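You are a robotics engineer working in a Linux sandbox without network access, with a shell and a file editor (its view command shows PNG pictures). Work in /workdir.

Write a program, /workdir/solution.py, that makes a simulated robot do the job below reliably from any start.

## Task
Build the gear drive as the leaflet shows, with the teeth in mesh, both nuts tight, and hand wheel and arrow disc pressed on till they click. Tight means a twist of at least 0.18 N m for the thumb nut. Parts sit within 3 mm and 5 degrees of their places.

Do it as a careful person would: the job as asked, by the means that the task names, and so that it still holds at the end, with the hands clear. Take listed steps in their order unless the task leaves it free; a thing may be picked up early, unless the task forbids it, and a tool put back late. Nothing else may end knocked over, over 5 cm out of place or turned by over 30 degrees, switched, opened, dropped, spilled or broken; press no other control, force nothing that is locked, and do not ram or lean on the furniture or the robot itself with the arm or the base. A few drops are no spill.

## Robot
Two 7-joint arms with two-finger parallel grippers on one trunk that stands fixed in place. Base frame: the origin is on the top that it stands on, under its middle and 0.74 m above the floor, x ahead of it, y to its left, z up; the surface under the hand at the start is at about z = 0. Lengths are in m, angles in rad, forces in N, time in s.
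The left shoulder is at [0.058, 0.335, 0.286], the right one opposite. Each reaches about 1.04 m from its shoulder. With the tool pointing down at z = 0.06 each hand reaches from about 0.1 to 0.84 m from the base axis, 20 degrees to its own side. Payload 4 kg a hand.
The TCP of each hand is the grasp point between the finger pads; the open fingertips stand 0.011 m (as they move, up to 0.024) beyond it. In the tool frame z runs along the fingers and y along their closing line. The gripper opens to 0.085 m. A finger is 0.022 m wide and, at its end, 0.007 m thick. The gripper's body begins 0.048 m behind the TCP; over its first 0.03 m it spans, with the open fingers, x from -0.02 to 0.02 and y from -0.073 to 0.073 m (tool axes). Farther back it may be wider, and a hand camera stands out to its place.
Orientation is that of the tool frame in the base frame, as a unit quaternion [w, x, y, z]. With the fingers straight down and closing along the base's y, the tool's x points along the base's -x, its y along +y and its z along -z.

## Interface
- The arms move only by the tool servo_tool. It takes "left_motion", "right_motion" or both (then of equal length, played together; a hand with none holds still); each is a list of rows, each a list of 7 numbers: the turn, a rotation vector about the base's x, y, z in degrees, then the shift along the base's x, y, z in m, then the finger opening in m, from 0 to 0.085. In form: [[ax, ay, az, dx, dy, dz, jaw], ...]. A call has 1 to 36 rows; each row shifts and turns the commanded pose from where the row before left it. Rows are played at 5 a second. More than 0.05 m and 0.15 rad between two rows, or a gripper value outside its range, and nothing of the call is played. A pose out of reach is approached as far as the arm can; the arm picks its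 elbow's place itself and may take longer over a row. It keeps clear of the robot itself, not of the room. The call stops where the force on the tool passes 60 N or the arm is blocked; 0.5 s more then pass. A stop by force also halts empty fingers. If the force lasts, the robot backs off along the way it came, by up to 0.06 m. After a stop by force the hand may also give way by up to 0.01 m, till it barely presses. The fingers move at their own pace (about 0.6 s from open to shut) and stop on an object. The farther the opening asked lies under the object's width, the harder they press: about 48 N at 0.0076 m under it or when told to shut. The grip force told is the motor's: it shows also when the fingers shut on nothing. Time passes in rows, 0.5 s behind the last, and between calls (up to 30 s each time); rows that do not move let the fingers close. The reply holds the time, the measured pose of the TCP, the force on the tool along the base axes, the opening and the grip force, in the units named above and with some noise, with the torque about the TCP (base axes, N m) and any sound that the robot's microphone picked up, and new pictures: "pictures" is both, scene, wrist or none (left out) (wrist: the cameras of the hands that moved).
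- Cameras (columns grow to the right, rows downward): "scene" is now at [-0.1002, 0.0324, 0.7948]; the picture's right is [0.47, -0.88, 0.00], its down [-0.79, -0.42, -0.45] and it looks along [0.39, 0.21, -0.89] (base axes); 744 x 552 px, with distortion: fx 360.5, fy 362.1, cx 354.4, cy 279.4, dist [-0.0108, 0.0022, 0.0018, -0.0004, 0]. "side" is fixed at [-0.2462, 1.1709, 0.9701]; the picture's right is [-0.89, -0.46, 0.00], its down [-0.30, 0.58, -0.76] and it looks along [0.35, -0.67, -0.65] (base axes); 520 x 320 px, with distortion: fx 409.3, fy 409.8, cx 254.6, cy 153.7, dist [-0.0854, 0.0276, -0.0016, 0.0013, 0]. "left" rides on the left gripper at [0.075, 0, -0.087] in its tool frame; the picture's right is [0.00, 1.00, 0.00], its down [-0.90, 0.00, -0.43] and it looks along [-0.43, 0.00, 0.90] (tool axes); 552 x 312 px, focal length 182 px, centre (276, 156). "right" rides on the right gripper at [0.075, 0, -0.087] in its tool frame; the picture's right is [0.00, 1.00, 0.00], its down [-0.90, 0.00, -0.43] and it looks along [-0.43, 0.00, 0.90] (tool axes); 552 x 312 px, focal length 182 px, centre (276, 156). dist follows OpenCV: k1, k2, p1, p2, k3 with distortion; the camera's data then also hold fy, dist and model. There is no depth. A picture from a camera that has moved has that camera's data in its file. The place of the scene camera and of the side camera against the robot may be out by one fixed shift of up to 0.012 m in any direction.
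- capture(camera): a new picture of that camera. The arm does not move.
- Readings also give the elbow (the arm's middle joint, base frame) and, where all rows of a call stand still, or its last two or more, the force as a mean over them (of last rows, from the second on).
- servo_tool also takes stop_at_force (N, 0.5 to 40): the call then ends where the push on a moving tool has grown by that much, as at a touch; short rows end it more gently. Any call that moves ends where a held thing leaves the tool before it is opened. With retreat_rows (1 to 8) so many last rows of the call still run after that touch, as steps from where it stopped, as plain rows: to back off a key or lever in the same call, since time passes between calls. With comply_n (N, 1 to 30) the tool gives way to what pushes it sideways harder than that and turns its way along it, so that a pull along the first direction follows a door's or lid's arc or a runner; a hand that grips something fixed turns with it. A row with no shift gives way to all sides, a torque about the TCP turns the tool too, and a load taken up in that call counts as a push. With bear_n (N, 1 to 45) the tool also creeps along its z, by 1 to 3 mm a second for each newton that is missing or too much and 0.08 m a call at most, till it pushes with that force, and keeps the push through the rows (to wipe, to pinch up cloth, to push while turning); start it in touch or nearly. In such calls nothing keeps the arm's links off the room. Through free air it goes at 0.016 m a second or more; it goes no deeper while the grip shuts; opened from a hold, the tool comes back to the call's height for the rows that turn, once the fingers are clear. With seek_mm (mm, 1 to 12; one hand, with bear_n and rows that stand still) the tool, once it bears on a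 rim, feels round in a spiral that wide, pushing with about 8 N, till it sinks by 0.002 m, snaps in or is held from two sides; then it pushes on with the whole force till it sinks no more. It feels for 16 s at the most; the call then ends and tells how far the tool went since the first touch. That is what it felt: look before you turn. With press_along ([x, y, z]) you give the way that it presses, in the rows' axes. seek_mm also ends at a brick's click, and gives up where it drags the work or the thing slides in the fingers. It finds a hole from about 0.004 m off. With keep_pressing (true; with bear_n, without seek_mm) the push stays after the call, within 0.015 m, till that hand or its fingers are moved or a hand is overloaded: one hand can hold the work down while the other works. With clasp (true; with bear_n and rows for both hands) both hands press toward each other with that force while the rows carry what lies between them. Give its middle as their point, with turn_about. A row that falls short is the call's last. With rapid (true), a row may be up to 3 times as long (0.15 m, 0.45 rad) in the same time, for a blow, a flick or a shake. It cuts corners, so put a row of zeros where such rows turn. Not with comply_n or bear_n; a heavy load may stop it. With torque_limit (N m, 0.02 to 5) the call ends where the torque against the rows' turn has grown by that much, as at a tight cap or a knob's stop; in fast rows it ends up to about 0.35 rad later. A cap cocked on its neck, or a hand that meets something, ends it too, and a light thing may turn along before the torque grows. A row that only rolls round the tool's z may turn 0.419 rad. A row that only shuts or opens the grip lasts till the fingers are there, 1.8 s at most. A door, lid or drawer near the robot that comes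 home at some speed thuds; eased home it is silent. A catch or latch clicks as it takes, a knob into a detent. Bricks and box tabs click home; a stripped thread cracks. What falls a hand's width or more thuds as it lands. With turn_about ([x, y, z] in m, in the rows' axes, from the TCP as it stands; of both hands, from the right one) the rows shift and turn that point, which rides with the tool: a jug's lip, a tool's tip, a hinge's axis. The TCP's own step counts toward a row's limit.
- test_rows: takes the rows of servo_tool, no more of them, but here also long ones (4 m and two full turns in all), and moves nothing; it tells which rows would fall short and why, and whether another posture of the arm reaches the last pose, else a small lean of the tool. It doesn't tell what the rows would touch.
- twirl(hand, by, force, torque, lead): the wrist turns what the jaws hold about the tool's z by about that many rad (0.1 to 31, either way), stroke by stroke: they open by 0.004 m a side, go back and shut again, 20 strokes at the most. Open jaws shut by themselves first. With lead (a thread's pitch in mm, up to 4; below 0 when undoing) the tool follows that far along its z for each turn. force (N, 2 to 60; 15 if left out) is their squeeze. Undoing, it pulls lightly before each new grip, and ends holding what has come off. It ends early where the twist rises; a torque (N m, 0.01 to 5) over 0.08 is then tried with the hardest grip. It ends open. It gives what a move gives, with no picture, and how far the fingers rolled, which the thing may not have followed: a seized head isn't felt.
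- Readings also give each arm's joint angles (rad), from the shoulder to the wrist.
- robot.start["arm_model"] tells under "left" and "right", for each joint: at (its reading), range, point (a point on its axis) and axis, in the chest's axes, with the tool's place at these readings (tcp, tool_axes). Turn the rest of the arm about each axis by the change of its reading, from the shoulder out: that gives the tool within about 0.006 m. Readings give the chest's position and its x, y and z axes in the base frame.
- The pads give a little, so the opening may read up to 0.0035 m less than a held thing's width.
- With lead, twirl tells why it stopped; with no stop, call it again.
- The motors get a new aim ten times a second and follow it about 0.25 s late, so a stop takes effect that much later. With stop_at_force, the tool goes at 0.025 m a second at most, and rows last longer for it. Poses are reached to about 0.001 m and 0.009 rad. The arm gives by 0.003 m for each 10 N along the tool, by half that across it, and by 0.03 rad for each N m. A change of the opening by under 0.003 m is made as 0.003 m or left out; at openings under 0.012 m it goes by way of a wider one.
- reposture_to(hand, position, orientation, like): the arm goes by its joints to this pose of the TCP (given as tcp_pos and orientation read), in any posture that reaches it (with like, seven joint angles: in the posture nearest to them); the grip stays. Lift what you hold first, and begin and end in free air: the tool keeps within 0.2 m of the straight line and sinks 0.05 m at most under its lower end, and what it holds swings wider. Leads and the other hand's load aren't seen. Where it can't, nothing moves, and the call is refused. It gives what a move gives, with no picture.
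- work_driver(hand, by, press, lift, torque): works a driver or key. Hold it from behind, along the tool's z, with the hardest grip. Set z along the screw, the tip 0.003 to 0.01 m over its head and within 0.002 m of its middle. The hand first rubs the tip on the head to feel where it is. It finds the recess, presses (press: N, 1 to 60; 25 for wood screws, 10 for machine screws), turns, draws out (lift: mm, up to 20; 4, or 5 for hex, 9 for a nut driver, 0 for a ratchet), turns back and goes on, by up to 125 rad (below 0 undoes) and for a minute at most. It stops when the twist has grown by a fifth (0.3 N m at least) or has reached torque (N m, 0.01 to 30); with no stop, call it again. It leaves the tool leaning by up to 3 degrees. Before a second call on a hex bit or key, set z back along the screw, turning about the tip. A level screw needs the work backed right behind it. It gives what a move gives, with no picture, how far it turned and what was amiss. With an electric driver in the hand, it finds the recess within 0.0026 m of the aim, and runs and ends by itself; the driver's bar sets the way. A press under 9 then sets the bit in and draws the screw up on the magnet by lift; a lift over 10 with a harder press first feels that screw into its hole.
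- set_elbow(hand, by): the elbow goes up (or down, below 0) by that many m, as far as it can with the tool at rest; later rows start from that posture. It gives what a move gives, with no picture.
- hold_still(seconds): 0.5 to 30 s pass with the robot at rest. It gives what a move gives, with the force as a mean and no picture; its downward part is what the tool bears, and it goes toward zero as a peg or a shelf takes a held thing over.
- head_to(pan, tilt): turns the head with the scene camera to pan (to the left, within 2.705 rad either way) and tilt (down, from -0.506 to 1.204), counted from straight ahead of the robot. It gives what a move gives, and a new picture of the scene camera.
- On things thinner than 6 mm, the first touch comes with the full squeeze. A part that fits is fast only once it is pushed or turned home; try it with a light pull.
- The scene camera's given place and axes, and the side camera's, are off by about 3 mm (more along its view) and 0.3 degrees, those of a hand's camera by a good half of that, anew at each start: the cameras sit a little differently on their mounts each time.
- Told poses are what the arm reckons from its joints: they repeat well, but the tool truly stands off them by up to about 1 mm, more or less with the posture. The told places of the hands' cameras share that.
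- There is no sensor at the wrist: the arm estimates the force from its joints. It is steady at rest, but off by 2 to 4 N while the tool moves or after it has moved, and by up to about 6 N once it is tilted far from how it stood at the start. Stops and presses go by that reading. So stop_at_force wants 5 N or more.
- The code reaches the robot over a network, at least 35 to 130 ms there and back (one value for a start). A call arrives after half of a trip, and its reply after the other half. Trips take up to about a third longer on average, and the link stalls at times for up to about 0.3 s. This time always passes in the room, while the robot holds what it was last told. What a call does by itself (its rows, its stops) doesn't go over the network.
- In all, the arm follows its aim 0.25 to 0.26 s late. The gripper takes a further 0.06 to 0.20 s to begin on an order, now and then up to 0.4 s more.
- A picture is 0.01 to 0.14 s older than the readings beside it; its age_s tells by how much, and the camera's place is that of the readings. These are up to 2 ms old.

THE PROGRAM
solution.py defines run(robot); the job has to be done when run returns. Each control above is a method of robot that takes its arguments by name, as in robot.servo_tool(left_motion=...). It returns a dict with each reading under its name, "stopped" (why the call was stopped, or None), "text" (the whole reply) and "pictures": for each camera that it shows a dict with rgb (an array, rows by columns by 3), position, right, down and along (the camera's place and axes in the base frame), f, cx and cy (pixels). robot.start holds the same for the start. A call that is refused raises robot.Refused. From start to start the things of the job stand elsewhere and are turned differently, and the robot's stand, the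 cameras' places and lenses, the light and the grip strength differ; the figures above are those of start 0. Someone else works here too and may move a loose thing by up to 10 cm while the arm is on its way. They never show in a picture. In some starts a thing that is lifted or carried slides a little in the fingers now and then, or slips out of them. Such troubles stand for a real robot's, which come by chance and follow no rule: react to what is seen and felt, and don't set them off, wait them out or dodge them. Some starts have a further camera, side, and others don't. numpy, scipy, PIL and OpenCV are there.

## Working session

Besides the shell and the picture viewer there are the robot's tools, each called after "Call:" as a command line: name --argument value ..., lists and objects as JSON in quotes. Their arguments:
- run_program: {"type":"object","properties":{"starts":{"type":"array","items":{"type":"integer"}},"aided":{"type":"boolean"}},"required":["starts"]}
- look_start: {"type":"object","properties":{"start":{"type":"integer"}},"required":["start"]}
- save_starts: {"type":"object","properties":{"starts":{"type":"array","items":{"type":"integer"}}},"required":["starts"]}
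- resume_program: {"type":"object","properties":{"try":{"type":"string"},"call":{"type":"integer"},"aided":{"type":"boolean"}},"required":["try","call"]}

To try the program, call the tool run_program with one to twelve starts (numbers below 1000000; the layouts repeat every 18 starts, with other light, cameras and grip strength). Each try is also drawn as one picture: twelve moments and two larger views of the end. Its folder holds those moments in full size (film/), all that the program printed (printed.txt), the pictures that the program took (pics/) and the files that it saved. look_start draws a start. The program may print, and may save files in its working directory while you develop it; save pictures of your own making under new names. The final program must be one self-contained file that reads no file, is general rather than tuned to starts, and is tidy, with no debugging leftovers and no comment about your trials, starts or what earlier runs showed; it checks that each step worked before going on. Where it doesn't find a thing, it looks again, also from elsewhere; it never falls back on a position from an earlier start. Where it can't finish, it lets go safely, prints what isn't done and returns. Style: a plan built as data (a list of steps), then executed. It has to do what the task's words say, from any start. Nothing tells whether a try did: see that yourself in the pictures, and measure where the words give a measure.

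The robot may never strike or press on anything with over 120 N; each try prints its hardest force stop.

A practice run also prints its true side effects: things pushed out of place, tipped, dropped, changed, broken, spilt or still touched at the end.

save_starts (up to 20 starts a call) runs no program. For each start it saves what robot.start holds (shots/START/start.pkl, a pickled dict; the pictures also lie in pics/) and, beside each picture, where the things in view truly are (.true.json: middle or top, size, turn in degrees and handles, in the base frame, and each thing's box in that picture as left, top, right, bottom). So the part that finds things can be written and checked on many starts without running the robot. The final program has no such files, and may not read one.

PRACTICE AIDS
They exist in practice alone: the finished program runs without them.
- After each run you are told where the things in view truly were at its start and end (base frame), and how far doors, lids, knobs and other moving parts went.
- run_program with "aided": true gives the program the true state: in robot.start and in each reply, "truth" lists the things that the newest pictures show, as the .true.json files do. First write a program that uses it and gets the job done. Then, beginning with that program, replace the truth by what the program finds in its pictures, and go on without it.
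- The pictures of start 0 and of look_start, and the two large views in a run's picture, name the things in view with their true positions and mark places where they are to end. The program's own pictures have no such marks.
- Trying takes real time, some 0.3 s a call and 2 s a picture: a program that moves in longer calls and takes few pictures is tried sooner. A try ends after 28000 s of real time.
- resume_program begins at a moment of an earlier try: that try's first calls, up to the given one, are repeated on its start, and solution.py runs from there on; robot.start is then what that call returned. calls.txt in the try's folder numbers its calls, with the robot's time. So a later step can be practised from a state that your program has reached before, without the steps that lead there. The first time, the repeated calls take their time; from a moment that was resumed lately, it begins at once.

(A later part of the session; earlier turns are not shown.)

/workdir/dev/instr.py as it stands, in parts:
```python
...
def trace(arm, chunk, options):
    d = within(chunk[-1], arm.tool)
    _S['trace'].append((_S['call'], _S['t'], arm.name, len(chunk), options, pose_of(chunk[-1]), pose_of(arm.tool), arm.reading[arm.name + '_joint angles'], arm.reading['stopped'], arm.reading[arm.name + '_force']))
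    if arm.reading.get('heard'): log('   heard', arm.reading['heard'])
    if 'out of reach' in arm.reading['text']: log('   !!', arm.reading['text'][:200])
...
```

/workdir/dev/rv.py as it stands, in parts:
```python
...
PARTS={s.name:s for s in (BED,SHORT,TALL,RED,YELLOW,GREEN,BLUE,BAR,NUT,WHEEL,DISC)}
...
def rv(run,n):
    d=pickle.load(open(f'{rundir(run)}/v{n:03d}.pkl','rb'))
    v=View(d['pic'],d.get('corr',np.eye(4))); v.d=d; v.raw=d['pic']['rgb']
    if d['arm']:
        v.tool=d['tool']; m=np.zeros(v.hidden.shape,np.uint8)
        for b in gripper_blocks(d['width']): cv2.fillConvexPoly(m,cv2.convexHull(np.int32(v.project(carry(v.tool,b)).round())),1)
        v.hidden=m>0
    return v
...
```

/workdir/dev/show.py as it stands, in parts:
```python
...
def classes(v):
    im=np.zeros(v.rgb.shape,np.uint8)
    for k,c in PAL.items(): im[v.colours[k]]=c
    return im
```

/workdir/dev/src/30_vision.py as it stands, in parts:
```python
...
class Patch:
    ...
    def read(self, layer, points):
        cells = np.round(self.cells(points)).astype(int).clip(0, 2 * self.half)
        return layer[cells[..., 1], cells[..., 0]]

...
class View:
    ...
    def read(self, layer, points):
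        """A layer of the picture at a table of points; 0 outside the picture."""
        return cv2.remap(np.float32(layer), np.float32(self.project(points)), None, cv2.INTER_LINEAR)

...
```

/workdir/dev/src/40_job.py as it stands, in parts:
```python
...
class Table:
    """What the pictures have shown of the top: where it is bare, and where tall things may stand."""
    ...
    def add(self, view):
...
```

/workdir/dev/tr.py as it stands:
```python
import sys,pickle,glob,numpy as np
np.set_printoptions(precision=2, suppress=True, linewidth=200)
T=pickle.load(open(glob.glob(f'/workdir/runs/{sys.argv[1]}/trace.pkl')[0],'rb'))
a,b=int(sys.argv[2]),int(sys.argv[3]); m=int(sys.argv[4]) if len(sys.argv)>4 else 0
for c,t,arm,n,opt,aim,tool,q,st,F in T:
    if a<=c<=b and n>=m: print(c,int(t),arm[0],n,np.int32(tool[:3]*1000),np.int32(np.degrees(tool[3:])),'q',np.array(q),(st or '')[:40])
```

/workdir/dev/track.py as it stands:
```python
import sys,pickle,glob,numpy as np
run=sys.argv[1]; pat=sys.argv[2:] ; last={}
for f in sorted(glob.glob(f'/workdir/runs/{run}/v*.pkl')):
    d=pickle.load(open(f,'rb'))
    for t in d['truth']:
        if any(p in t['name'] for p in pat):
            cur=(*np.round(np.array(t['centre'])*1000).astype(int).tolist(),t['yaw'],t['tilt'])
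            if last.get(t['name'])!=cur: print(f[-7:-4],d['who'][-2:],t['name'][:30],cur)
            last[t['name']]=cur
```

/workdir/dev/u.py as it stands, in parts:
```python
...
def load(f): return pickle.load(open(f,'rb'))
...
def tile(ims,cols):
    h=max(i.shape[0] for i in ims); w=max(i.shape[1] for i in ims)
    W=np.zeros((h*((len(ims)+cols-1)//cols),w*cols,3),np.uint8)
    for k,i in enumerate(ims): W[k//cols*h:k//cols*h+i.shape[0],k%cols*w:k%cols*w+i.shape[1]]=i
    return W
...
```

```bash
cd /workdir && grep -E "c13[3-9] |c14[0-9] " runs/012_start13/printed.txt | cut -c1-150; python dev/track.py 012_start13 yellow red | head -30; python - <<'E'
import pickle,numpy as np
for s in (0,1,2,4,5,6,7,8,9,10,12,13):
    T=pickle.load(open(f'/workdir/runs/012_start{s}/trace.pkl','rb'))
    for c,t,arm,n,opt,aim,tool,q,st,F in T:
        if st and 'as was asked' not in st and 'torque grew' not in st: print(s,c,int(t),arm,n,opt,np.int32(tool[:3]*1000),np.int32(np.degrees(tool[3:])),F,st[:110])
E
grep -v -E "no route|test_rows|resting|vs truth" runs/012_start13/printed.txt | head -30 | cut -c1-170
```

```text
[  220 c135 p26]    at right [ 284.1 -156.4   83.3] [-6.2 -0.1] cost 0.24 intr 0.000
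[  220 c136 p27]    grip check [0.6 0.1 0. ] 0.1 w 0.0536 share 0.30 slid [-0.2 -0.  -7.7] 0.77
[  220 c136 p27]    vs truth [-0.5 -0.6 -8. ] spin 0.1 lean 0/0 foot 0.07
[  220 c136 p27]    bed check [0.  0.1] 0.09 share 0.63
[  224 c138 p27]    lowered gap 6.2 [ 0.2 -0.5]
[  226 c139 p27]    lowered gap 6.0 [-0.1 -0.7]
[  228 c141 p27]    lowered gap 6.1 [-0.3 -0.5]
[  230 c143 p27]    lowered gap 6.1 [-0.1 -0.6]
[  232 c145 p27]    lowered gap 6.1 [-0.4 -0.5]
[  233 c147 p28]    grip check [ 0.2 -0.   0. ] 0.2 w 0.0536 share 0.75 slid [ 0.  -0.   0.2] 0.75
[  233 c147 p28]    vs truth [ 0.3 -0.  -0.4] spin 0.5 lean 0/0 foot 0.062
[  233 c147 p28]    bed check [-0.  -0.3] 0.10 share 0.57
[  236 c149 p28]    lowered gap 39.3 [ 0.7 -0.2]
001 ['scene'] red pinion (415, 180, 30, -90.0, 0)
001 ['scene'] yellow double gear (330, 100, 15, -90.0, 0)
022 ['<lambda>', 'slide_on'] red pinion (245, -147, 70, -85.0, 0)
023 ['mount', 'inspect'] red pinion (245, -147, 37, -84.0, 0)
026 ['mount', 'take'] yellow double gear (329, 100, 15, -90.0, 0)
027 ['<lambda>', 'slide_on'] yellow double gear (284, -156, 80, -42.0, 0)
028 ['<lambda>', 'slide_on'] red pinion (245, -148, 37, -97.0, 0)
028 ['<lambda>', 'slide_on'] yellow double gear (283, -157, 72, -35.0, 0)
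029 ['<lambda>', 'slide_on'] red pinion (244, -148, 37, -116.0, 0)
029 ['<lambda>', 'slide_on'] yellow double gear (286, -157, 72, -38.0, 0)
030 ['<lambda>', 'slide_on'] red pinion (244, -148, 37, -124.0, 0)
030 ['<lambda>', 'slide_on'] yellow double gear (282, -156, 72, -34.0, 0)
031 ['<lambda>', 'slide_on'] red pinion (244, -148, 37, -122.0, 0)
031 ['<lambda>', 'slide_on'] yellow double gear (283, -155, 72, -34.0, 1)
032 ['free_hands', 'set_aside'] red pinion (244, -148, 37, -124.0, 0)
032 ['free_hands', 'set_aside'] yellow double gear (400, -49, 45, -36.0, 1)
033 ['find_bed', 'look_at'] yellow double gear (398, -49, 10, -36.0, 0)
040 ['mount', 'take'] yellow double gear (397, -49, 10, -36.0, 0)
041 ['<lambda>', 'slide_on'] yellow double gear (284, -156, 71, -114.0, 0)
042 ['mount', 'inspect'] red pinion (244, -147, 37, -120.0, 0)
042 ['mount', 'inspect'] yellow double gear (284, -157, 22, -114.0, 0)
062 ['mount', 'inspect'] red pinion (245, -147, 37, -120.0, 0)
067 ['mount', 'inspect'] red pinion (245, -148, 37, -120.0, 0)
069 ['tighten', 'inspect'] red pinion (245, -146, 37, -120.0, 0)
069 ['tighten', 'inspect'] yellow double gear (284, -156, 22, -114.0, 0)
084 ['mount', 'inspect'] red pinion (245, -146, 37, -119.0, 0)
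10 321 547 left 15 {'torque_limit': 0.6} [386  14  75] [-21   0] [-3.4, 2.0, -0.1] stopped in row 15 (left hand): the held thing left the tool; the commanded pose is now the measured one
12 286 511 left 15 {'torque_limit': 0.6} [ 193 -170   77] [2 0] [-1.4, -0.3, -1.1] stopped in row 14 (left hand): the held thing left the tool; the commanded pose is now the measured one
13 138 224 right 14 {'stop_at_force': 7} [ 284 -156   31] [-6  0] [-2.5, 1.8, -1.0] stopped in row 14 (right hand): the force on the tool passed its limit at 60 N (the readings are from after th
13 139 225 right 3 {'stop_at_force': 7} [ 283 -157   31] [-6  0] [-0.7, -0.6, -1.5] stopped in row 2 (right hand): the force on the tool passed its limit at 60 N (the readings are from after the
[    0 c0 p0] == mount the short spacer at +20 mm
[    0 c0 p0]    hits 0.6 []
[    0 c0 p0]    hits 0.6 []
[   16 c4 p0]    unwinding right [1.26, -0.262, 2.374, 1.669, 0.185, 1.29, -0.141]
[   20 c8 p3]    hits 0.55 [(0.8, 309, -165), (0.47, 200, -861), (0.43, -36, 3), (0.42, 765, -594), (0.41, -111, 195)]
[   20 c8 p3]    hits 0.6 [(0.85, 176, 174), (0.83, 239, 233), (0.75, 239, 235), (0.55, 16, 43), (0.47, 273, -141)]
[   20 c8 p3]    elbow right [1.04, -0.962, 1.222, 1.674, 0.908, 1.792, -0.979]
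[   40 c11 p3]    at right [ 301.5 -196.8  133.6] [258.   0.] cost 0.39 intr 0.000
[   40 c12 p4]    bed [ 302.7 -162.     0.2] -12.729349668233962 0.683847522912682 [np.float32(-0.014359543), np.float32(1.2808332)]
[   40 c12 p4]    elbow right [2.679, -0.407, 1.993, 2.32, 0.567, 0.733, 0.258]
[   48 c15 p4]    unwinding right [1.436, -0.23, 2.615, 1.665, 0.119, 1.279, -0.061]
[   58 c18 p4]    at right [ 243.4 -149.   120. ] [-102.3    0. ] cost 0.00 intr 0.000
[   58 c19 p5]    elbow right [2.889, -0.988, 1.41, 2.396, 1.052, 1.25, -0.749]
[   66 c22 p5]    unwinding right [1.445, -0.229, 2.623, 1.665, 0.119, 1.278, -0.065]
[   76 c25 p5]    at right [ 360.5 -175.4  120. ] [-102.3    0. ] cost 0.00 intr 0.000
[   76 c26 p6]    elbow right [2.704, -1.152, 1.44, 2.162, 1.152, 1.447, -0.365]
[   84 c29 p6]    unwinding right [1.429, -0.23, 2.609, 1.665, 0.115, 1.279, -0.065]
[   93 c32 p6]    at right [ 362. -175.  120.] [77.7  0. ] cost 0.47 intr 0.000
[   93 c33 p7]    elbow right [2.789, -0.593, 2.053, 2.155, 0.737, 0.833, -2.99]
[  100 c36 p7]    unwinding right [1.15, -0.297, 2.206, 1.672, 0.244, 1.299, -0.209]
[  109 c39 p7]    at right [ 245.  -148.6  120. ] [77.7  0. ] cost 0.00 intr 0.000
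[  109 c40 p8]    calibrated right [ 0.1 -0.9  0. ] [ 0.  -0.1  0.1] share 0.66
[  109 c40 p8]    elbow right [3.049, -0.339, 2.166, 2.393, 0.504, 0.609, -3.065]
[  115 c43 p8]    unwinding right [0.944, -0.698, 1.489, 1.681, 0.696, 1.536, -0.731]
[  133 c70 p8]    at right [243.9 173.4 140.1] [0. 0.] cost 0.34 intr 0.000
[  133 c71 p9]    near [(0.82, 234, 234, 2), (0.76, 171, 175, 2)]
[  135 c73 p9]    at right [172.7 176.5  60.8] [0. 0.] cost 0.00 intr 0.000
[  135 c74 p10]    again [-0.3 -0. ] share 0.84
[  139 c77 p11]    grip [ 0.4  0.  25.6] [ 0.5 -0.5 25.6] w 0.0181 share 0.78
[  145 c80 p11]    at right [ 323.3 -165.2   87.6] [-13.    0.1] cost 0.04 intr 0.000
```

```bash
cd /workdir && sed -n 1,16p runs/012_start13/calls.txt | cut -c1-250;  sed -n 40,48p runs/012_start13/calls.txt | cut -c1-250; python dev/tr.py 012_start13 0 12; python dev/tr.py 012_start13 40 71; grep -E "c(4[3-9]|5[0-2]) " runs/012_start13/printed.txt | cut -c1-330 | head -5; python - <<'E'
import pickle
for s in range(18):
    d=pickle.load(open(f'/workdir/shots/{s}/start.pkl','rb'))
    print(s,d['left_tcp_pos'],d['left_joint angles'],d['right_tcp_pos'],d['right_joint angles'])
print([j['range'] for j in d['arm_model']['left']['joints']] if 'joints' in d['arm_model']['left'] else d['arm_model']['left'])
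E
```

```text
1 0.1 s test_rows
2 7.9 s servo_tool
3 8.1 s test_rows
4 15.9 s servo_tool
5 19.6 s reposture_to
6 19.8 s capture
7 20.1 s capture
8 20.3 s capture
9 34.7 s set_elbow
10 34.8 s test_rows
11 39.8 s servo_tool
12 39.9 s capture
13 42.9 s set_elbow
14 43.0 s test_rows
15 48.0 s servo_tool
16 52.3 s reposture_to
40 108.8 s capture
41 110.0 s set_elbow
42 110.1 s test_rows
43 115.3 s servo_tool
44 116.9 s reposture_to
45 117.0 s test_rows
46 117.2 s test_rows
47 117.3 s test_rows
48 117.4 s test_rows
2 7 l 36 [193 696 295] [-109    0] q [-0.66  0.25  0.73  1.67 -0.17  1.29  0.19] 
4 15 r 36 [ 193 -696  297] [110   0] q [ 1.26 -0.26  2.37  1.67  0.18  1.29 -0.14] 
11 39 r 22 [ 301 -196  133] [-102    0] q [ 2.68 -0.41  1.99  2.32  0.57  0.73  0.26] 
43 115 r 23 [ 193 -696  296] [109   0] q [ 0.94 -0.7   1.49  1.68  0.7   1.54 -0.73] 
69 131 r 36 [243 174 260] [0 0] q [ 1.53  0.61  0.58  1.23 -0.32  1.39  2.16] 
70 132 r 5 [243 173 139] [0 0] q [ 1.52  0.73  0.54  1.44 -0.39  1.09  2.22] 
[  115 c43 p8]    unwinding right [0.944, -0.698, 1.489, 1.681, 0.696, 1.536, -0.731]
[  117 c45 p8]    test_rows: [ 0.2  0.2  0.1  0.9 -0. ] right hand would fall short: row 25, 26, 27, 28, 29, 30, 31, 32, 33, 34, 35, 36 (row 25: joint 1 at its end (1 is at the shoulder); short by 0.023 m and 0.087 rad; another posture of the arm reaches the last pose)
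[  117 c46 p8]    test_rows: [ 0.2  0.2  0.1  0.9 -0. ] right hand would fall short: row 24, 25, 26, 27, 28, 29, 30, 31, 32, 33, 34, 35, 36 (row 24: joint 1 at its end (1 is at the shoulder); short by 0.024 m and 0.087 rad; another posture of the arm reaches the last pose)
[  117 c47 p8]    test_rows: [ 0.2  0.2  0.1  0.9 -0. ] right hand would fall short: row 23, 24, 25, 26, 27, 28, 29, 30, 31, 32, 33, 34, 35, 36 (row 23: joint 1 at its end (1 is at the shoulder); short by 0.042 m and 0.157 rad; another posture of the arm reaches the last pose)
[  117 c48 p8]    test_rows: [ 0.2  0.2  0.1  0.9 -0. ] right hand would fall short: row 27, 28, 29, 30, 31, 32, 33, 34, 35, 36 (row 27: joint 1 at its end (1 is at the shoulder); short by 0.021 m and 0.087 rad; another posture of the arm reaches the last pose)
0 [0.4424, 0.6303, 0.2858] [-0.438, 0.449, 0.367, 1.368, -0.161, 1.354, -2.335] [0.3761, 0.0139, 0.2512] [0.791, 0.424, -0.052, 1.501, 0.023, 1.216, 2.295]
1 [0.4421, 0.1251, 0.2788] [0.119, 0.377, -0.531, 1.541, 0.194, 1.279, 2.468] [0.4711, -0.2705, 0.2582] [-0.51, 0.463, -0.96, 1.639, 0.396, 1.25, 2.615]
2 [0.4089, 0.4836, 0.2865] [0.038, 0.211, 0.564, 1.716, -0.117, 1.248, -2.587] [0.3745, 0.0371, 0.3221] [0.864, 0.419, 0.005, 1.276, -0.003, 1.447, 2.285]
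3 [0.4484, 0.3083, 0.2833] [-0.805, 0.518, -1.311, 1.66, 0.513, 1.363, 2.555] [0.4265, -0.1729, 0.2669] [-0.192, 0.36, -0.812, 1.676, 0.276, 1.225, 2.459]
4 [0.4428, 0.4432, 0.3395] [0.01, 0.215, 0.384, 1.524, -0.08, 1.421, -2.759] [0.3753, -0.0309, 0.3199] [0.7, 0.305, -0.079, 1.452, 0.023, 1.384, 2.361]
5 [0.3812, 0.2574, 0.3082] [-0.878, 0.557, -1.686, 1.763, 0.557, 1.468, 2.248] [0.4451, -0.1148, 0.3343] [0.164, 0.356, -0.504, 1.382, 0.169, 1.445, 2.48]
6 [0.4482, 0.528, 0.33] [-0.035, 0.328, 0.628, 1.44, -0.192, 1.436, -2.478] [0.3745, 0.0339, 0.2597] [0.86, 0.447, 0.007, 1.435, -0.003, 1.26, 2.29]
7 [0.491, 0.2318, 0.28] [-0.346, 0.48, -0.878, 1.504, 0.374, 1.333, 2.576] [0.4352, -0.1468, 0.2739] [-0.007, 0.361, -0.639, 1.602, 0.223, 1.253, 2.473]
8 [0.4037, 0.425, 0.3172] [0.22, 0.124, 0.567, 1.71, -0.072, 1.326, -2.78] [0.3742, 0.0384, 0.2792] [0.862, 0.44, 0.002, 1.379, 0.0, 1.321, 2.281]
9 [0.5019, 0.4963, 0.2488] [0.087, 0.489, 0.702, 1.506, -0.323, 1.265, -2.491] [0.4581, -0.0368, 0.2451] [0.45, 0.51, -0.293, 1.407, 0.148, 1.246, 2.386]
10 [0.4044, 0.2182, 0.3403] [-0.496, 0.244, -1.014, 1.593, 0.209, 1.422, 2.604] [0.4996, -0.2138, 0.3025] [-0.33, 0.524, -0.972, 1.407, 0.431, 1.431, 2.505]
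11 [0.4767, 0.4661, 0.2559] [0.145, 0.393, 0.661, 1.611, -0.251, 1.225, -2.576] [0.3766, -0.0104, 0.2917] [0.78, 0.353, -0.01, 1.473, 0.003, 1.314, 2.351]
12 [0.4556, 0.0659, 0.246] [0.342, 0.476, -0.38, 1.473, 0.183, 1.227, 2.395] [0.445, -0.3122, 0.2571] [-0.843, 0.754, -1.578, 1.728, 0.759, 1.459, 2.299]
13 [0.5425, 0.0287, 0.3429] [0.408, 0.684, -0.382, 0.801, 0.239, 1.689, 2.461] [0.3532, -0.2946, 0.3413] [1.941, -0.569, 1.155, 1.808, 0.515, 1.585, 2.297]
14 [0.3893, 0.2453, 0.3319] [-0.81, 0.578, -1.707, 1.674, 0.572, 1.559, 2.21] [0.4448, -0.1195, 0.3257] [0.061, 0.379, -0.653, 1.41, 0.232, 1.426, 2.429]
15 [0.3766, 0.0049, 0.2572] [0.782, 0.387, -0.021, 1.538, 0.009, 1.216, 2.339] [0.4006, -0.4925, 0.3418] [0.016, 0.166, 0.559, 1.587, -0.089, 1.415, -2.592]
16 [0.4374, 0.472, 0.2716] [0.117, 0.288, 0.63, 1.686, -0.178, 1.225, -2.588] [0.3715, 0.0618, 0.2588] [0.895, 0.49, -0.002, 1.367, 0.002, 1.281, 2.244]
17 [0.3748, -0.0354, 0.2441] [0.674, 0.482, -0.288, 1.456, 0.141, 1.225, 2.162] [0.4692, -0.4967, 0.2833] [0.131, 0.393, 0.759, 1.539, -0.276, 1.318, -2.484]
{'at': [0.673, 0.48258, -0.2885, 1.45508, 0.1412, 1.22435, 2.16299], 'range': [[-3.05433, 3.05433], [-2.19911, 2.19911], [-3.05433, 3.05433], [0.03491, 2.53073], [-3.05433, 3.05433], [-2.04204, 2.04204], [-3.05433, 3.05433]], 'point': [[0.06, 0.33, -0.1283], [0.0634, 0.3342, 0.0], [0.1437, 0.2783, 0.1864], [0.2149, 0.2137, 0.3736], [0.3194, 0.0473, 0.3037], [0.3749, -0.0354, 0.2677], [0.3748, -0.0355, 0.1002]], 'axis': [[0.0, 0.0, -1.0], [0.6234, 0.7819, 0.0], [0.3628, -0.2893, 0.8858], [0.7947, 0.5925, -0.132], [0.5253, -0.7802, -0.3396], [0.8296, 0.5584, 0.0004], [0.0003, 0.0004, -1.0]], 'slides': [False, False, False, False, False, False, False], 'tcp': [0.3748, -0.0354, -0.0418], 'tool_axes': [[-1.0,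 -0.0003, -0.0003], [-0.0003, 1.0, 0.0003], [0.0003, 0.0004, -1.0]]}
```

```bash
cd /workdir && cat dev/show.py dev/u.py | head -40; python dev/track.py 012_start12 fittings wheel disc leaflet nut | head -40; python dev/track.py 012_start9 leaflet; python dev/track.py 012_start5 disc fittings
```

```text
import numpy as np
PAL=dict(wood=(90,140,190),grey=(128,128,128),tray=(140,140,40),cloth=(255,255,0),blue=(255,0,0),green=(0,200,0),red=(0,0,255),yellow=(0,255,255),orange=(0,128,255),white=(255,255,255),black=(0,0,0))
def classes(v):
    im=np.zeros(v.rgb.shape,np.uint8)
    for k,c in PAL.items(): im[v.colours[k]]=c
    return im
import numpy as np, cv2, pickle
from scipy.spatial.transform import Rotation as Rot
def load(f): return pickle.load(open(f,'rb'))
def proj(pic,P):
    d=np.asarray(P,float)-pic['position']
    z=d@pic['along']
    return np.stack([pic['cx']+pic['f']*(d@pic['right'])/z,pic['cy']+pic['f']*(d@pic['down'])/z],-1)
def ortho(pic,c,ex,ey,sx,sy,res):
    u=np.arange(-sx,sx,res); v=np.arange(sy,-sy,-res)
    U,V=np.meshgrid(u,v)
    P=np.array(c)+U[...,None]*np.array(ex)+V[...,None]*np.array(ey)
    q=(proj(pic,P)-0.5).astype(np.float32)
    im=cv2.remap(pic['rgb'][...,::-1].copy(),q[...,0],q[...,1],cv2.INTER_CUBIC)
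    for x in np.arange(-20,21)*0.01:
        if abs(x)<sx:
            i=int((x+sx)/res); im[::4,i]=(0,255,255); cv2.putText(im,f'{x*1000:.0f}',(i+2,10),0,0.35,(0,255,255),1)
        if abs(x)<sy:
            i=int((sy-x)/res); im[i,::4]=(0,255,255); cv2.putText(im,f'{x*1000:.0f}',(2,i-2),0,0.35,(0,255,255),1)
    return im
def tile(ims,cols):
    h=max(i.shape[0] for i in ims); w=max(i.shape[1] for i in ims)
    W=np.zeros((h*((len(ims)+cols-1)//cols),w*cols,3),np.uint8)
    for k,i in enumerate(ims): W[k//cols*h:k//cols*h+i.shape[0],k%cols*w:k%cols*w+i.shape[1]]=i
    return W
import json
def pj(pic,P):
    R=np.array([pic['right'],pic['down'],pic['along']]); c=(np.array(P,float)-pic['position'])@R.T
    K=np.array([[pic['f'],0,pic['cx']],[0,pic.get('fy',pic['f']),pic['cy']],[0,0,1]])
    return cv2.projectPoints(c,np.zeros(3),np.zeros(3),K,np.array(pic.get('dist',np.zeros(5)),float))[0][:,0]
def things(s):
    out={}
    for c in ['scene','left','right','side']:
        try: j=json.load(open(f'/workdir/shots/{s%18}/pics/000_{c}.true.json'))
        except FileNotFoundError: continue
001 ['scene'] thumb nut (113, -252, 8, 138.0, 0)
001 ['scene'] thumb nut (240, -293, 13, 101.0, 0)
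001 ['scene'] orange hand wheel (408, -329, 20, 49.0, 0)
001 ['scene'] black arrow disc (324, -271, 11, 138.0, 0)
002 ['survey', '<genexpr>'] thumb nut (113, -252, 8, 138.0, 0)
002 ['survey', '<genexpr>'] thumb nut (240, -293, 13, 101.0, 0)
003 ['survey', '<genexpr>'] thumb nut (113, -252, 8, 138.0, 0)
003 ['survey', '<genexpr>'] thumb nut (240, -293, 13, 101.0, 0)
004 ['find_bed', 'look_at'] thumb nut (113, -252, 8, 138.0, 0)
004 ['find_bed', 'look_at'] thumb nut (240, -293, 13, 101.0, 0)
004 ['find_bed', 'look_at'] fittings tray (345, -340, 7, -90.0, 0)
004 ['find_bed', 'look_at'] gear drive leaflet (599, -51, 133, -91.0, 0)
005 ['calibrate', 'look_at'] thumb nut (113, -252, 8, 138.0, 0)
005 ['calibrate', 'look_at'] thumb nut (240, -293, 13, 101.0, 0)
006 ['calibrate', 'look_at'] thumb nut (113, -252, 8, 138.0, 0)
006 ['calibrate', 'look_at'] thumb nut (240, -293, 13, 101.0, 0)
007 ['calibrate', 'look_at'] thumb nut (113, -252, 8, 138.0, 0)
007 ['calibrate', 'look_at'] thumb nut (240, -293, 13, 101.0, 0)
008 ['calibrate', 'look_at'] thumb nut (113, -252, 8, 138.0, 0)
008 ['calibrate', 'look_at'] thumb nut (240, -293, 13, 101.0, 0)
009 ['find', 'look_at'] thumb nut (113, -252, 8, 138.0, 0)
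009 ['find', 'look_at'] thumb nut (240, -293, 13, 101.0, 0)
010 ['mount', 'take'] thumb nut (113, -252, 8, 138.0, 0)
010 ['mount', 'take'] thumb nut (240, -293, 13, 101.0, 0)
011 ['mount', 'take'] thumb nut (113, -252, 8, 138.0, 0)
011 ['mount', 'take'] thumb nut (240, -293, 13, 101.0, 0)
012 ['<lambda>', 'slide_on'] thumb nut (113, -252, 8, 138.0, 0)
012 ['<lambda>', 'slide_on'] thumb nut (240, -293, 13, 101.0, 0)
013 ['mount', 'inspect'] thumb nut (113, -252, 8, 138.0, 0)
013 ['mount', 'inspect'] thumb nut (240, -293, 13, 101.0, 0)
014 ['find', 'look_at'] thumb nut (113, -252, 8, 138.0, 0)
014 ['find', 'look_at'] thumb nut (240, -293, 13, 101.0, 0)
015 ['mount', 'take'] thumb nut (113, -252, 8, 138.0, 0)
015 ['mount', 'take'] thumb nut (240, -293, 13, 101.0, 0)
016 ['find', 'look_at'] thumb nut (113, -252, 8, 138.0, 0)
016 ['find', 'look_at'] thumb nut (240, -293, 13, 101.0, 0)
017 ['find', 'look_at'] thumb nut (113, -252, 8, 138.0, 0)
017 ['find', 'look_at'] thumb nut (240, -293, 13, 101.0, 0)
018 ['mount', 'take'] thumb nut (113, -252, 8, 138.0, 0)
018 ['mount', 'take'] thumb nut (240, -293, 13, 101.0, 0)
004 ['find_bed', 'look_at'] gear drive leaflet (553, 29, 133, -89.0, 0)
057 ['find', 'look_at'] gear drive leaflet (531, -205, 133, -90.0, 0)
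082 ['find', 'look_at'] gear drive leaflet (477, -464, 133, -98.0, 0)
001 ['scene'] black arrow disc (299, -220, 11, -41.0, 0)
006 ['calibrate', 'look_at'] fittings tray (345, -290, 7, -90.0, 0)
135 ['find_bed', 'look_at'] black arrow disc (298, -221, 11, -44.0, 0)Traceback (most recent call last):
  File "/workdir/dev/track.py", line 8, in <module>
    if last.get(t['name'])!=cur: print(f[-7:-4],d['who'][-2:],t['name'][:30],cur)
                                 ~~~~~^^^^^^^^^^^^^^^^^^^^^^^^^^^^^^^^^^^^^^^^^^^
BrokenPipeError: [Errno 32] Broken pipe
```

```bash
cd /workdir && python dev/track.py 012_start12 fittings wheel disc leaflet | head -20; for s in 0 1 2 4 5 6 7 8 10 13; do echo $s $(python dev/track.py 012_start$s leaflet | sed 's/.*leaflet//'); done; grep -E "p(5[4-7]|8[0-2])\]" runs/012_start9/printed.txt | grep -E "  at |==|elbow|unwind|forced|no route" | cut -c1-150
```

```text
001 ['scene'] orange hand wheel (408, -329, 20, 49.0, 0)
001 ['scene'] black arrow disc (324, -271, 11, 138.0, 0)
004 ['find_bed', 'look_at'] fittings tray (345, -340, 7, -90.0, 0)
004 ['find_bed', 'look_at'] gear drive leaflet (599, -51, 133, -91.0, 0)
057 ['find', 'look_at'] orange hand wheel (373, -347, 20, 50.0, 0)
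057 ['find', 'look_at'] black arrow disc (288, -292, 11, 140.0, 0)
057 ['find', 'look_at'] fittings tray (308, -362, 7, -88.0, 0)
057 ['find', 'look_at'] gear drive leaflet (339, -556, 29, -86.0, 120)
0 (593, 352, 133, -87.0, 0) (607, 359, 133, -84.0, 0)
1 (600, -28, 133, -91.0, 0)
2 (602, 266, 133, -89.0, 0)
4 (598, 75, 133, -90.0, 0)
5 (602, -55, 133, -91.0, 0) (631, -72, 133, -84.0, 0) (632, -73, 133, -84.0, 0) (633, -74, 133, -83.0, 0)
6 (554, -28, 133, -108.0, 0)
7 (529, 31, 133, -90.0, 0)
8 (498, 2, 133, -136.0, 0)
10 (595, -20, 133, -90.0, 0) (581, -232, 133, -91.0, 0)
13 (588, -123, 133, -89.0, 0) (612, -110, 133, -95.0, 0)
[  332 c203 p54]    at right [133.6  79.   77.5] [534.7  -0.1] cost 0.14 intr 0.000
[  339 c209 p56] == mount the bridge bar at +0 mm
[  374 c214 p56]    at left [ 300.5 -232.4  150.3] [90.  0.] cost 0.55 intr 0.000
[  380 c217 p57]    at left [ 294.7 -295.5   71.3] [179.9   0. ] cost 0.23 intr 0.000
[  803 c429 p80] == press the hand wheel at -60 mm
[  805 c431 p80]    at right [255.6  60.4  96. ] [351.1   0. ] cost 0.00 intr 0.000
[  808 c434 p81] == mount the arrow disc at +60 mm
[  818 c436 p81]    unwinding right [-0.415, 0.314, 1.084, 1.676, -0.284, 1.326, 0.33]
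[  832 c440 p81]    at left [ 265.7 -270.3  139.8] [252.   0.] cost 0.14 intr 0.000
[  834 c443 p82]    at left [ 226.5 -303.   139.8] [252.   0.] cost 0.13 intr 0.000
```

View /workdir/runs/012_start12/film.png

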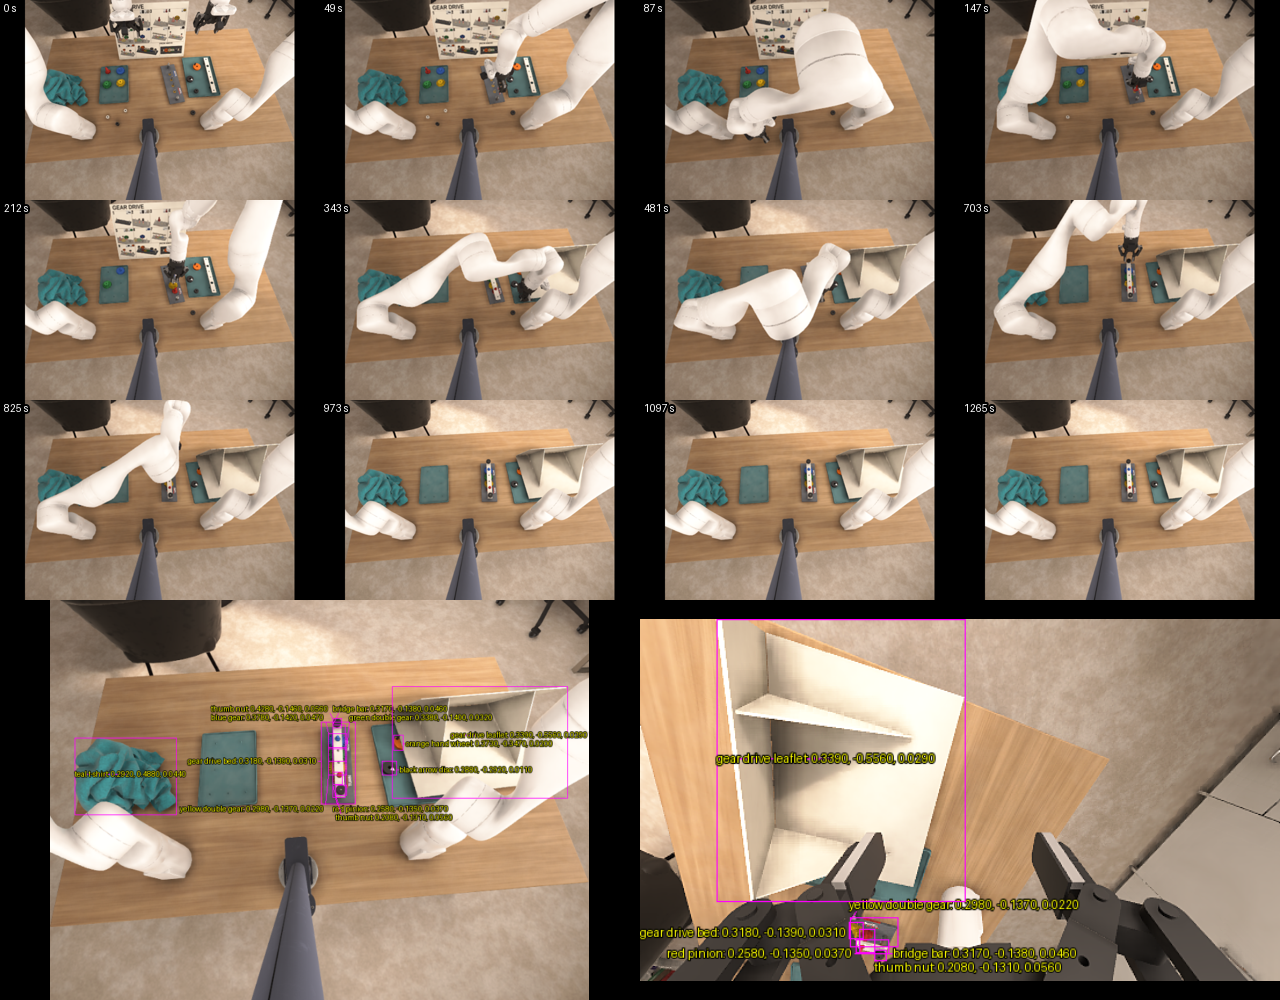

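```bash
cd /workdir && cat > /tmp/a.py <<'E'
exec(open('dev/rv.py').read())
from show import classes
import json,collections
seen=collections.defaultdict(list)
for s in range(18):
    D={}
    for f in glob.glob(f'shots/{s}/pics/*.true.json'):
        T=json.load(open(f)); T=T if isinstance(T,list) else T['things']
        for t in T: D[t['name']]=t
    for n,t in D.items():
        if not any(k in n for k in PARTS): seen[n].append((s,np.round(t.get('centre',t.get('top')),2).tolist(),t.get('size'),t.get('yaw')))
for n,v in seen.items():
    print(n,len(v),v[0])
print([(s,c[:2],y) for s,c,_,y in seen['gear drive leaflet']]); print({tuple(z) for _,_,z,_ in seen['gear drive leaflet']})
ims=[]
for s in (0,1,2,4,5,6,7,8,9,10,12,13):
    for n in range(1,9):
        v=rv(f'012_start{s}',n)
        if v.d['arm'] is None: break
    else: continue
    ims.append(cv2.resize(np.vstack([v.raw[:380,:,::-1],classes(v)[:380]]),None,fx=.5,fy=.5,interpolation=cv2.INTER_AREA))
cv2.imwrite('/tmp/o.png',tile(ims,4))
E
python /tmp/a.py
```

```text
fittings tray 17 (0, [0.34, 0.01, 0.01], [0.19, 0.28, 0.013], -90.0)
gear tray 17 (0, [0.33, 0.54, 0.01], [0.17, 0.25, 0.012], -90.0)
teal t-shirt 3 (0, [0.29, 0.84, 0.04], None, None)
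gear drive leaflet 17 (1, [0.6, -0.03, 0.13], [0.42, 0.193, 0.265], -91.0)
[(1, [0.6, -0.03], -91.0), (2, [0.6, 0.27], -89.0), (3, [0.59, 0.05], -91.0), (4, [0.6, 0.08], -90.0), (5, [0.6, -0.06], -91.0), (6, [0.55, 0.05], -136.0), (7, [0.53, 0.03], -90.0), (8, [0.5, 0.0], -136.0), (9, [0.55, 0.03], -89.0), (10, [0.6, -0.02], -90.0), (11, [0.6, 0.08], -90.0), (12, [0.6, -0.05], -91.0), (13, [0.59, -0.12], -89.0), (14, [0.6, -0.08], -90.0), (15, [0.6, -0.11], -90.0), (16, [0.55, 0.06], -135.0), (17, [0.6, -0.12], -90.0)]
{(0.42, 0.193, 0.265)}
```

View /tmp/o.png

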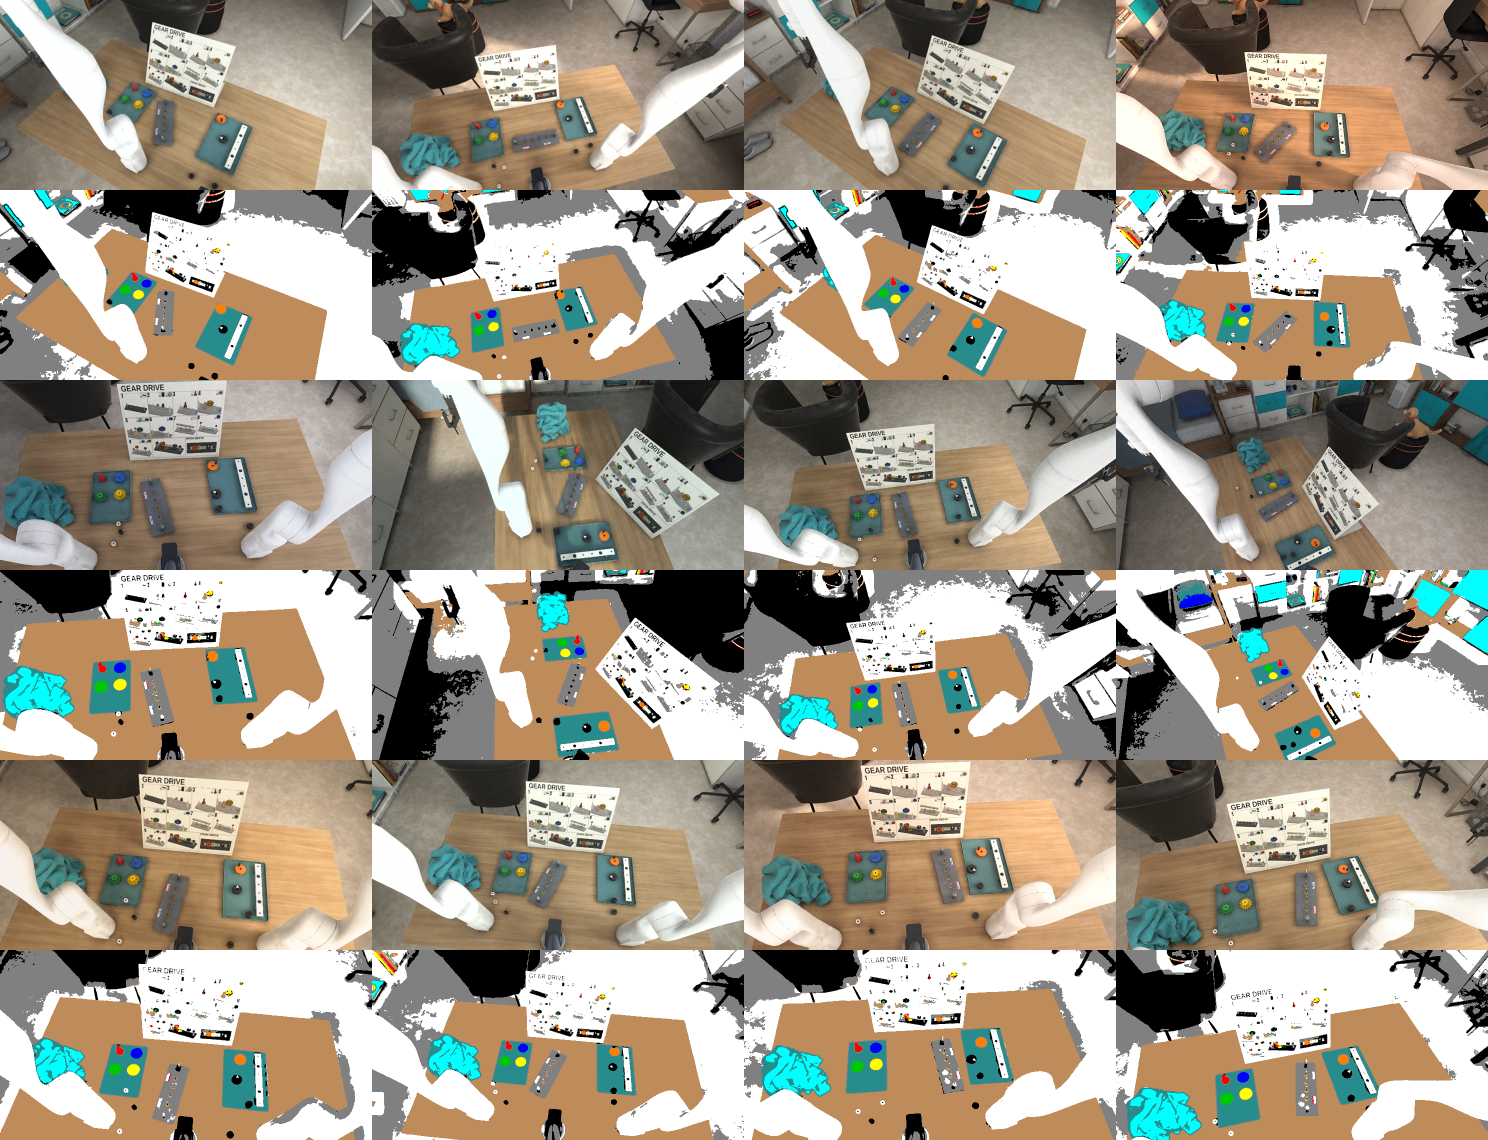

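```bash
cd /workdir && cat > /tmp/a.py <<'E'
exec(open('dev/rv.py').read())
from show import classes
ims=[]
for run,last in (('012_start9',56),('012_start12',56)):
    t=Table(); prev=None
    for n in range(1,last+1):
        v=rv(run,n)
        if v.d['arm'] is None or ((v.d['who'][-1] in('look_at','<genexpr>')) and not v.d['load']):
            t.add(v); h=t.patch.read(t.heights,np.array([[0.6,y] for y in (-.2,-.1,0,.1,.15)]))
            if prev is None or (h!=prev).any(): print(run,n,h)
            prev=h
        if n in (3,last): ims.append(cv2.applyColorMap(np.uint8(t.heights.clip(0)/0.26*255),cv2.COLORMAP_JET))
cv2.imwrite('/tmp/o.png',tile(ims,4))
E
python /tmp/a.py; python dev/tr.py 012_start9 209 215
```

```text
012_start9 1 [-1.    0.18  0.22  0.18  0.1 ]
012_start12 1 [ 0.13  0.14  0.14  0.13 -1.  ]
012_start12 27 [ 0.13  0.14  0.14  0.1  -1.  ]
012_start12 52 [ 0.1   0.14  0.14  0.1  -1.  ]
211 364 r 30 [ 193 -696  294] [109   0] q [-0.74  0.23  0.61  1.67 -0.14  1.28  0.15] 
213 372 l 36 [ 334 -210  202] [94  0] q [ 0.84  0.88 -0.65  0.98  0.49  1.42  0.12] 
214 374 l 5 [ 301 -232  150] [90  0] q [ 0.9   0.94 -0.66  1.04  0.54  1.31  0.09] 
```

View /tmp/o.png

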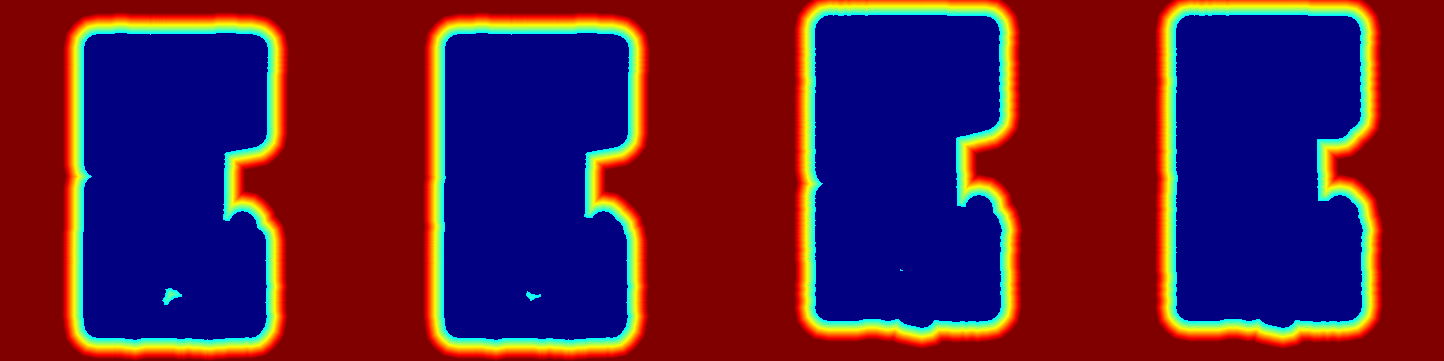

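```bash
cd /workdir && cat > /tmp/a.py <<'E'
import pickle,glob,numpy as np
np.set_printoptions(precision=2, suppress=True, linewidth=200)
for run in ('012_start9','012_start12','012_start10','012_start13','012_start5','012_start0'):
    seq=[]
    for f in sorted(glob.glob(f'/workdir/runs/{run}/v*.pkl')):
        for t in pickle.load(open(f,'rb'))['truth']:
            if 'leaflet' in t['name']: seq.append((int(f[-7:-4]),np.array(t['centre'])))
    pic={}
    import re
    for l in open(f'/workdir/runs/{run}/printed.txt'):
        m=re.match(r'\[ *(\d+) c(\d+) p(\d+)\]',l)
        if m: pic.setdefault(int(m[3]),int(m[2]))
    T=pickle.load(open(f'/workdir/runs/{run}/trace.pkl','rb'))
    for (a,p),(b,q) in zip(seq,seq[1:]):
        if np.linalg.norm(p-q)>0.005:
            ca=max(c for n,c in pic.items() if n<=a); cb=min(c for n,c in pic.items() if n>=b)
            print(run,'moved between pics',a,b,'calls',ca,cb,p,q)
            if cb-ca<60:
              for c,t,arm,n,opt,aim,tool,j,st,F in T:
                if ca-3<=c<=cb and n>9 and not opt: print('    ',c,int(t),arm,n,np.int32(tool[:3]*1000),np.int32(np.degrees(tool[3:])),np.array(j))
    print(run,'lowest elbow',max((j[1],c) for c,t,arm,n,opt,aim,tool,j,st,F in T))
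E
python /tmp/a.py; ls runs/012_start9/film
```

```text
012_start9 moved between pics 54 57 calls 200 215 [0.55 0.03 0.13] [ 0.53 -0.2   0.13]
     203 332 right 12 [133  79  77] [174   0] [ 1.31  0.58 -0.11  1.93  0.1   0.64 -1.57]
     211 364 right 30 [ 193 -696  294] [109   0] [-0.74  0.23  0.61  1.67 -0.14  1.28  0.15]
     213 372 left 36 [ 334 -210  202] [94  0] [ 0.84  0.88 -0.65  0.98  0.49  1.42  0.12]
012_start9 moved between pics 78 82 calls 420 441 [ 0.53 -0.2   0.13] [ 0.48 -0.46  0.13]
     423 797 right 22 [255  60  94] [-8  0] [ 0.98  0.58 -0.18  1.84  0.15  0.72  1.75]
     436 817 right 35 [ 192 -696  296] [110   0] [-0.41  0.31  1.08  1.68 -0.28  1.33  0.33]
     439 830 left 36 [ 367 -203  201] [-107    0] [ 1.04  0.81 -0.03  0.96  0.04  1.36 -2.33]
012_start9 lowest elbow (1.248, 181)
012_start12 moved between pics 56 57 calls 197 203 [ 0.6  -0.05  0.13] [ 0.34 -0.56  0.03]
     199 318 right 21 [ 192 -695  296] [109   0] [-0.56  0.26  0.86  1.67 -0.2   1.31  0.23]
     201 326 left 36 [ 458 -162  168] [-122    0] [ 1.08  0.92  0.5   0.92 -0.4   1.38 -1.68]
     202 328 left 10 [ 203 -341  140] [-125    0] [ 1.47  1.1   0.46  0.59 -0.41  1.5  -2.17]
012_start12 lowest elbow (1.211, 414)
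012_start10 moved between pics 53 54 calls 225 231 [ 0.59 -0.02  0.13] [ 0.58 -0.23  0.13]
     227 348 right 28 [ 193 -696  294] [110   0] [-0.53  0.27  0.91  1.68 -0.23  1.3   0.26]
     229 355 left 36 [ 422 -169  164] [20  0] [ 0.68  0.94 -0.67  0.99  0.54  1.36  1.55]
012_start10 lowest elbow (1.285, 25)
012_start13 moved between pics 79 80 calls 565 572 [ 0.59 -0.12  0.13] [ 0.61 -0.11  0.13]
     567 1027 left 36 [193 696 295] [-110    0] [-0.44  0.3   1.05  1.68 -0.27  1.32  0.32]
     571 1035 right 16 [ 395 -310  140] [107   0] [ 0.24  0.31  0.23  2.12 -0.1   0.73 -1.2 ]
012_start13 lowest elbow (1.311, 483)
012_start5 moved between pics 89 95 calls 428 453 [ 0.6  -0.06  0.13] [ 0.63 -0.07  0.13]
     430 778 right 29 [ 456 -735  133] [90  0] [-1.04  0.81 -0.46  1.29  0.36  1.12 -1.02]
     433 787 right 32 [-114 -451  137] [-89   0] [-2.1   0.07  0.47  2.47 -0.06  0.6  -2.09]
     436 796 right 36 [ 500 -251  137] [71 13] [-0.42  0.57 -0.64  1.85  0.18  0.72 -2.15]
     437 801 right 21 [102 222 122] [151  20] [ 0.83  0.9  -0.88  1.51  0.42  0.87 -2.18]
     440 810 right 36 [ 98  48 120] [ 40 -24] [ 0.62  1.41 -1.7   1.66  0.96  1.66  1.5 ]
     449 828 right 36 [ 353 -641  272] [153  -3] [-0.67  0.28  0.22  1.66 -0.1   1.16  0.45]
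     452 835 left 24 [269  12 133] [-80   0] [ 0.83  0.42 -0.21  1.98  0.12  0.76 -2.85]
012_start5 lowest elbow (1.477, 669)
012_start0 moved between pics 71 72 calls 380 383 [0.59 0.35 0.13] [0.61 0.36 0.13]
     379 686 left 26 [438  12 139] [-107    0] [ 1.03  0.64  0.54  1.61 -0.38  0.99 -1.63]
     382 690 left 12 [472  83  66] [-156   29] [ 0.39  0.94  0.14  1.32 -0.45  1.33 -0.5 ]
012_start0 lowest elbow (1.283, 343)
00_0s.png
01_29s.png
02_66s.png
03_97s.png
04_127s.png
05_198s.png
06_251s.png
07_358s.png
08_449s.png
09_560s.png
10_780s.png
11_865s.png
```

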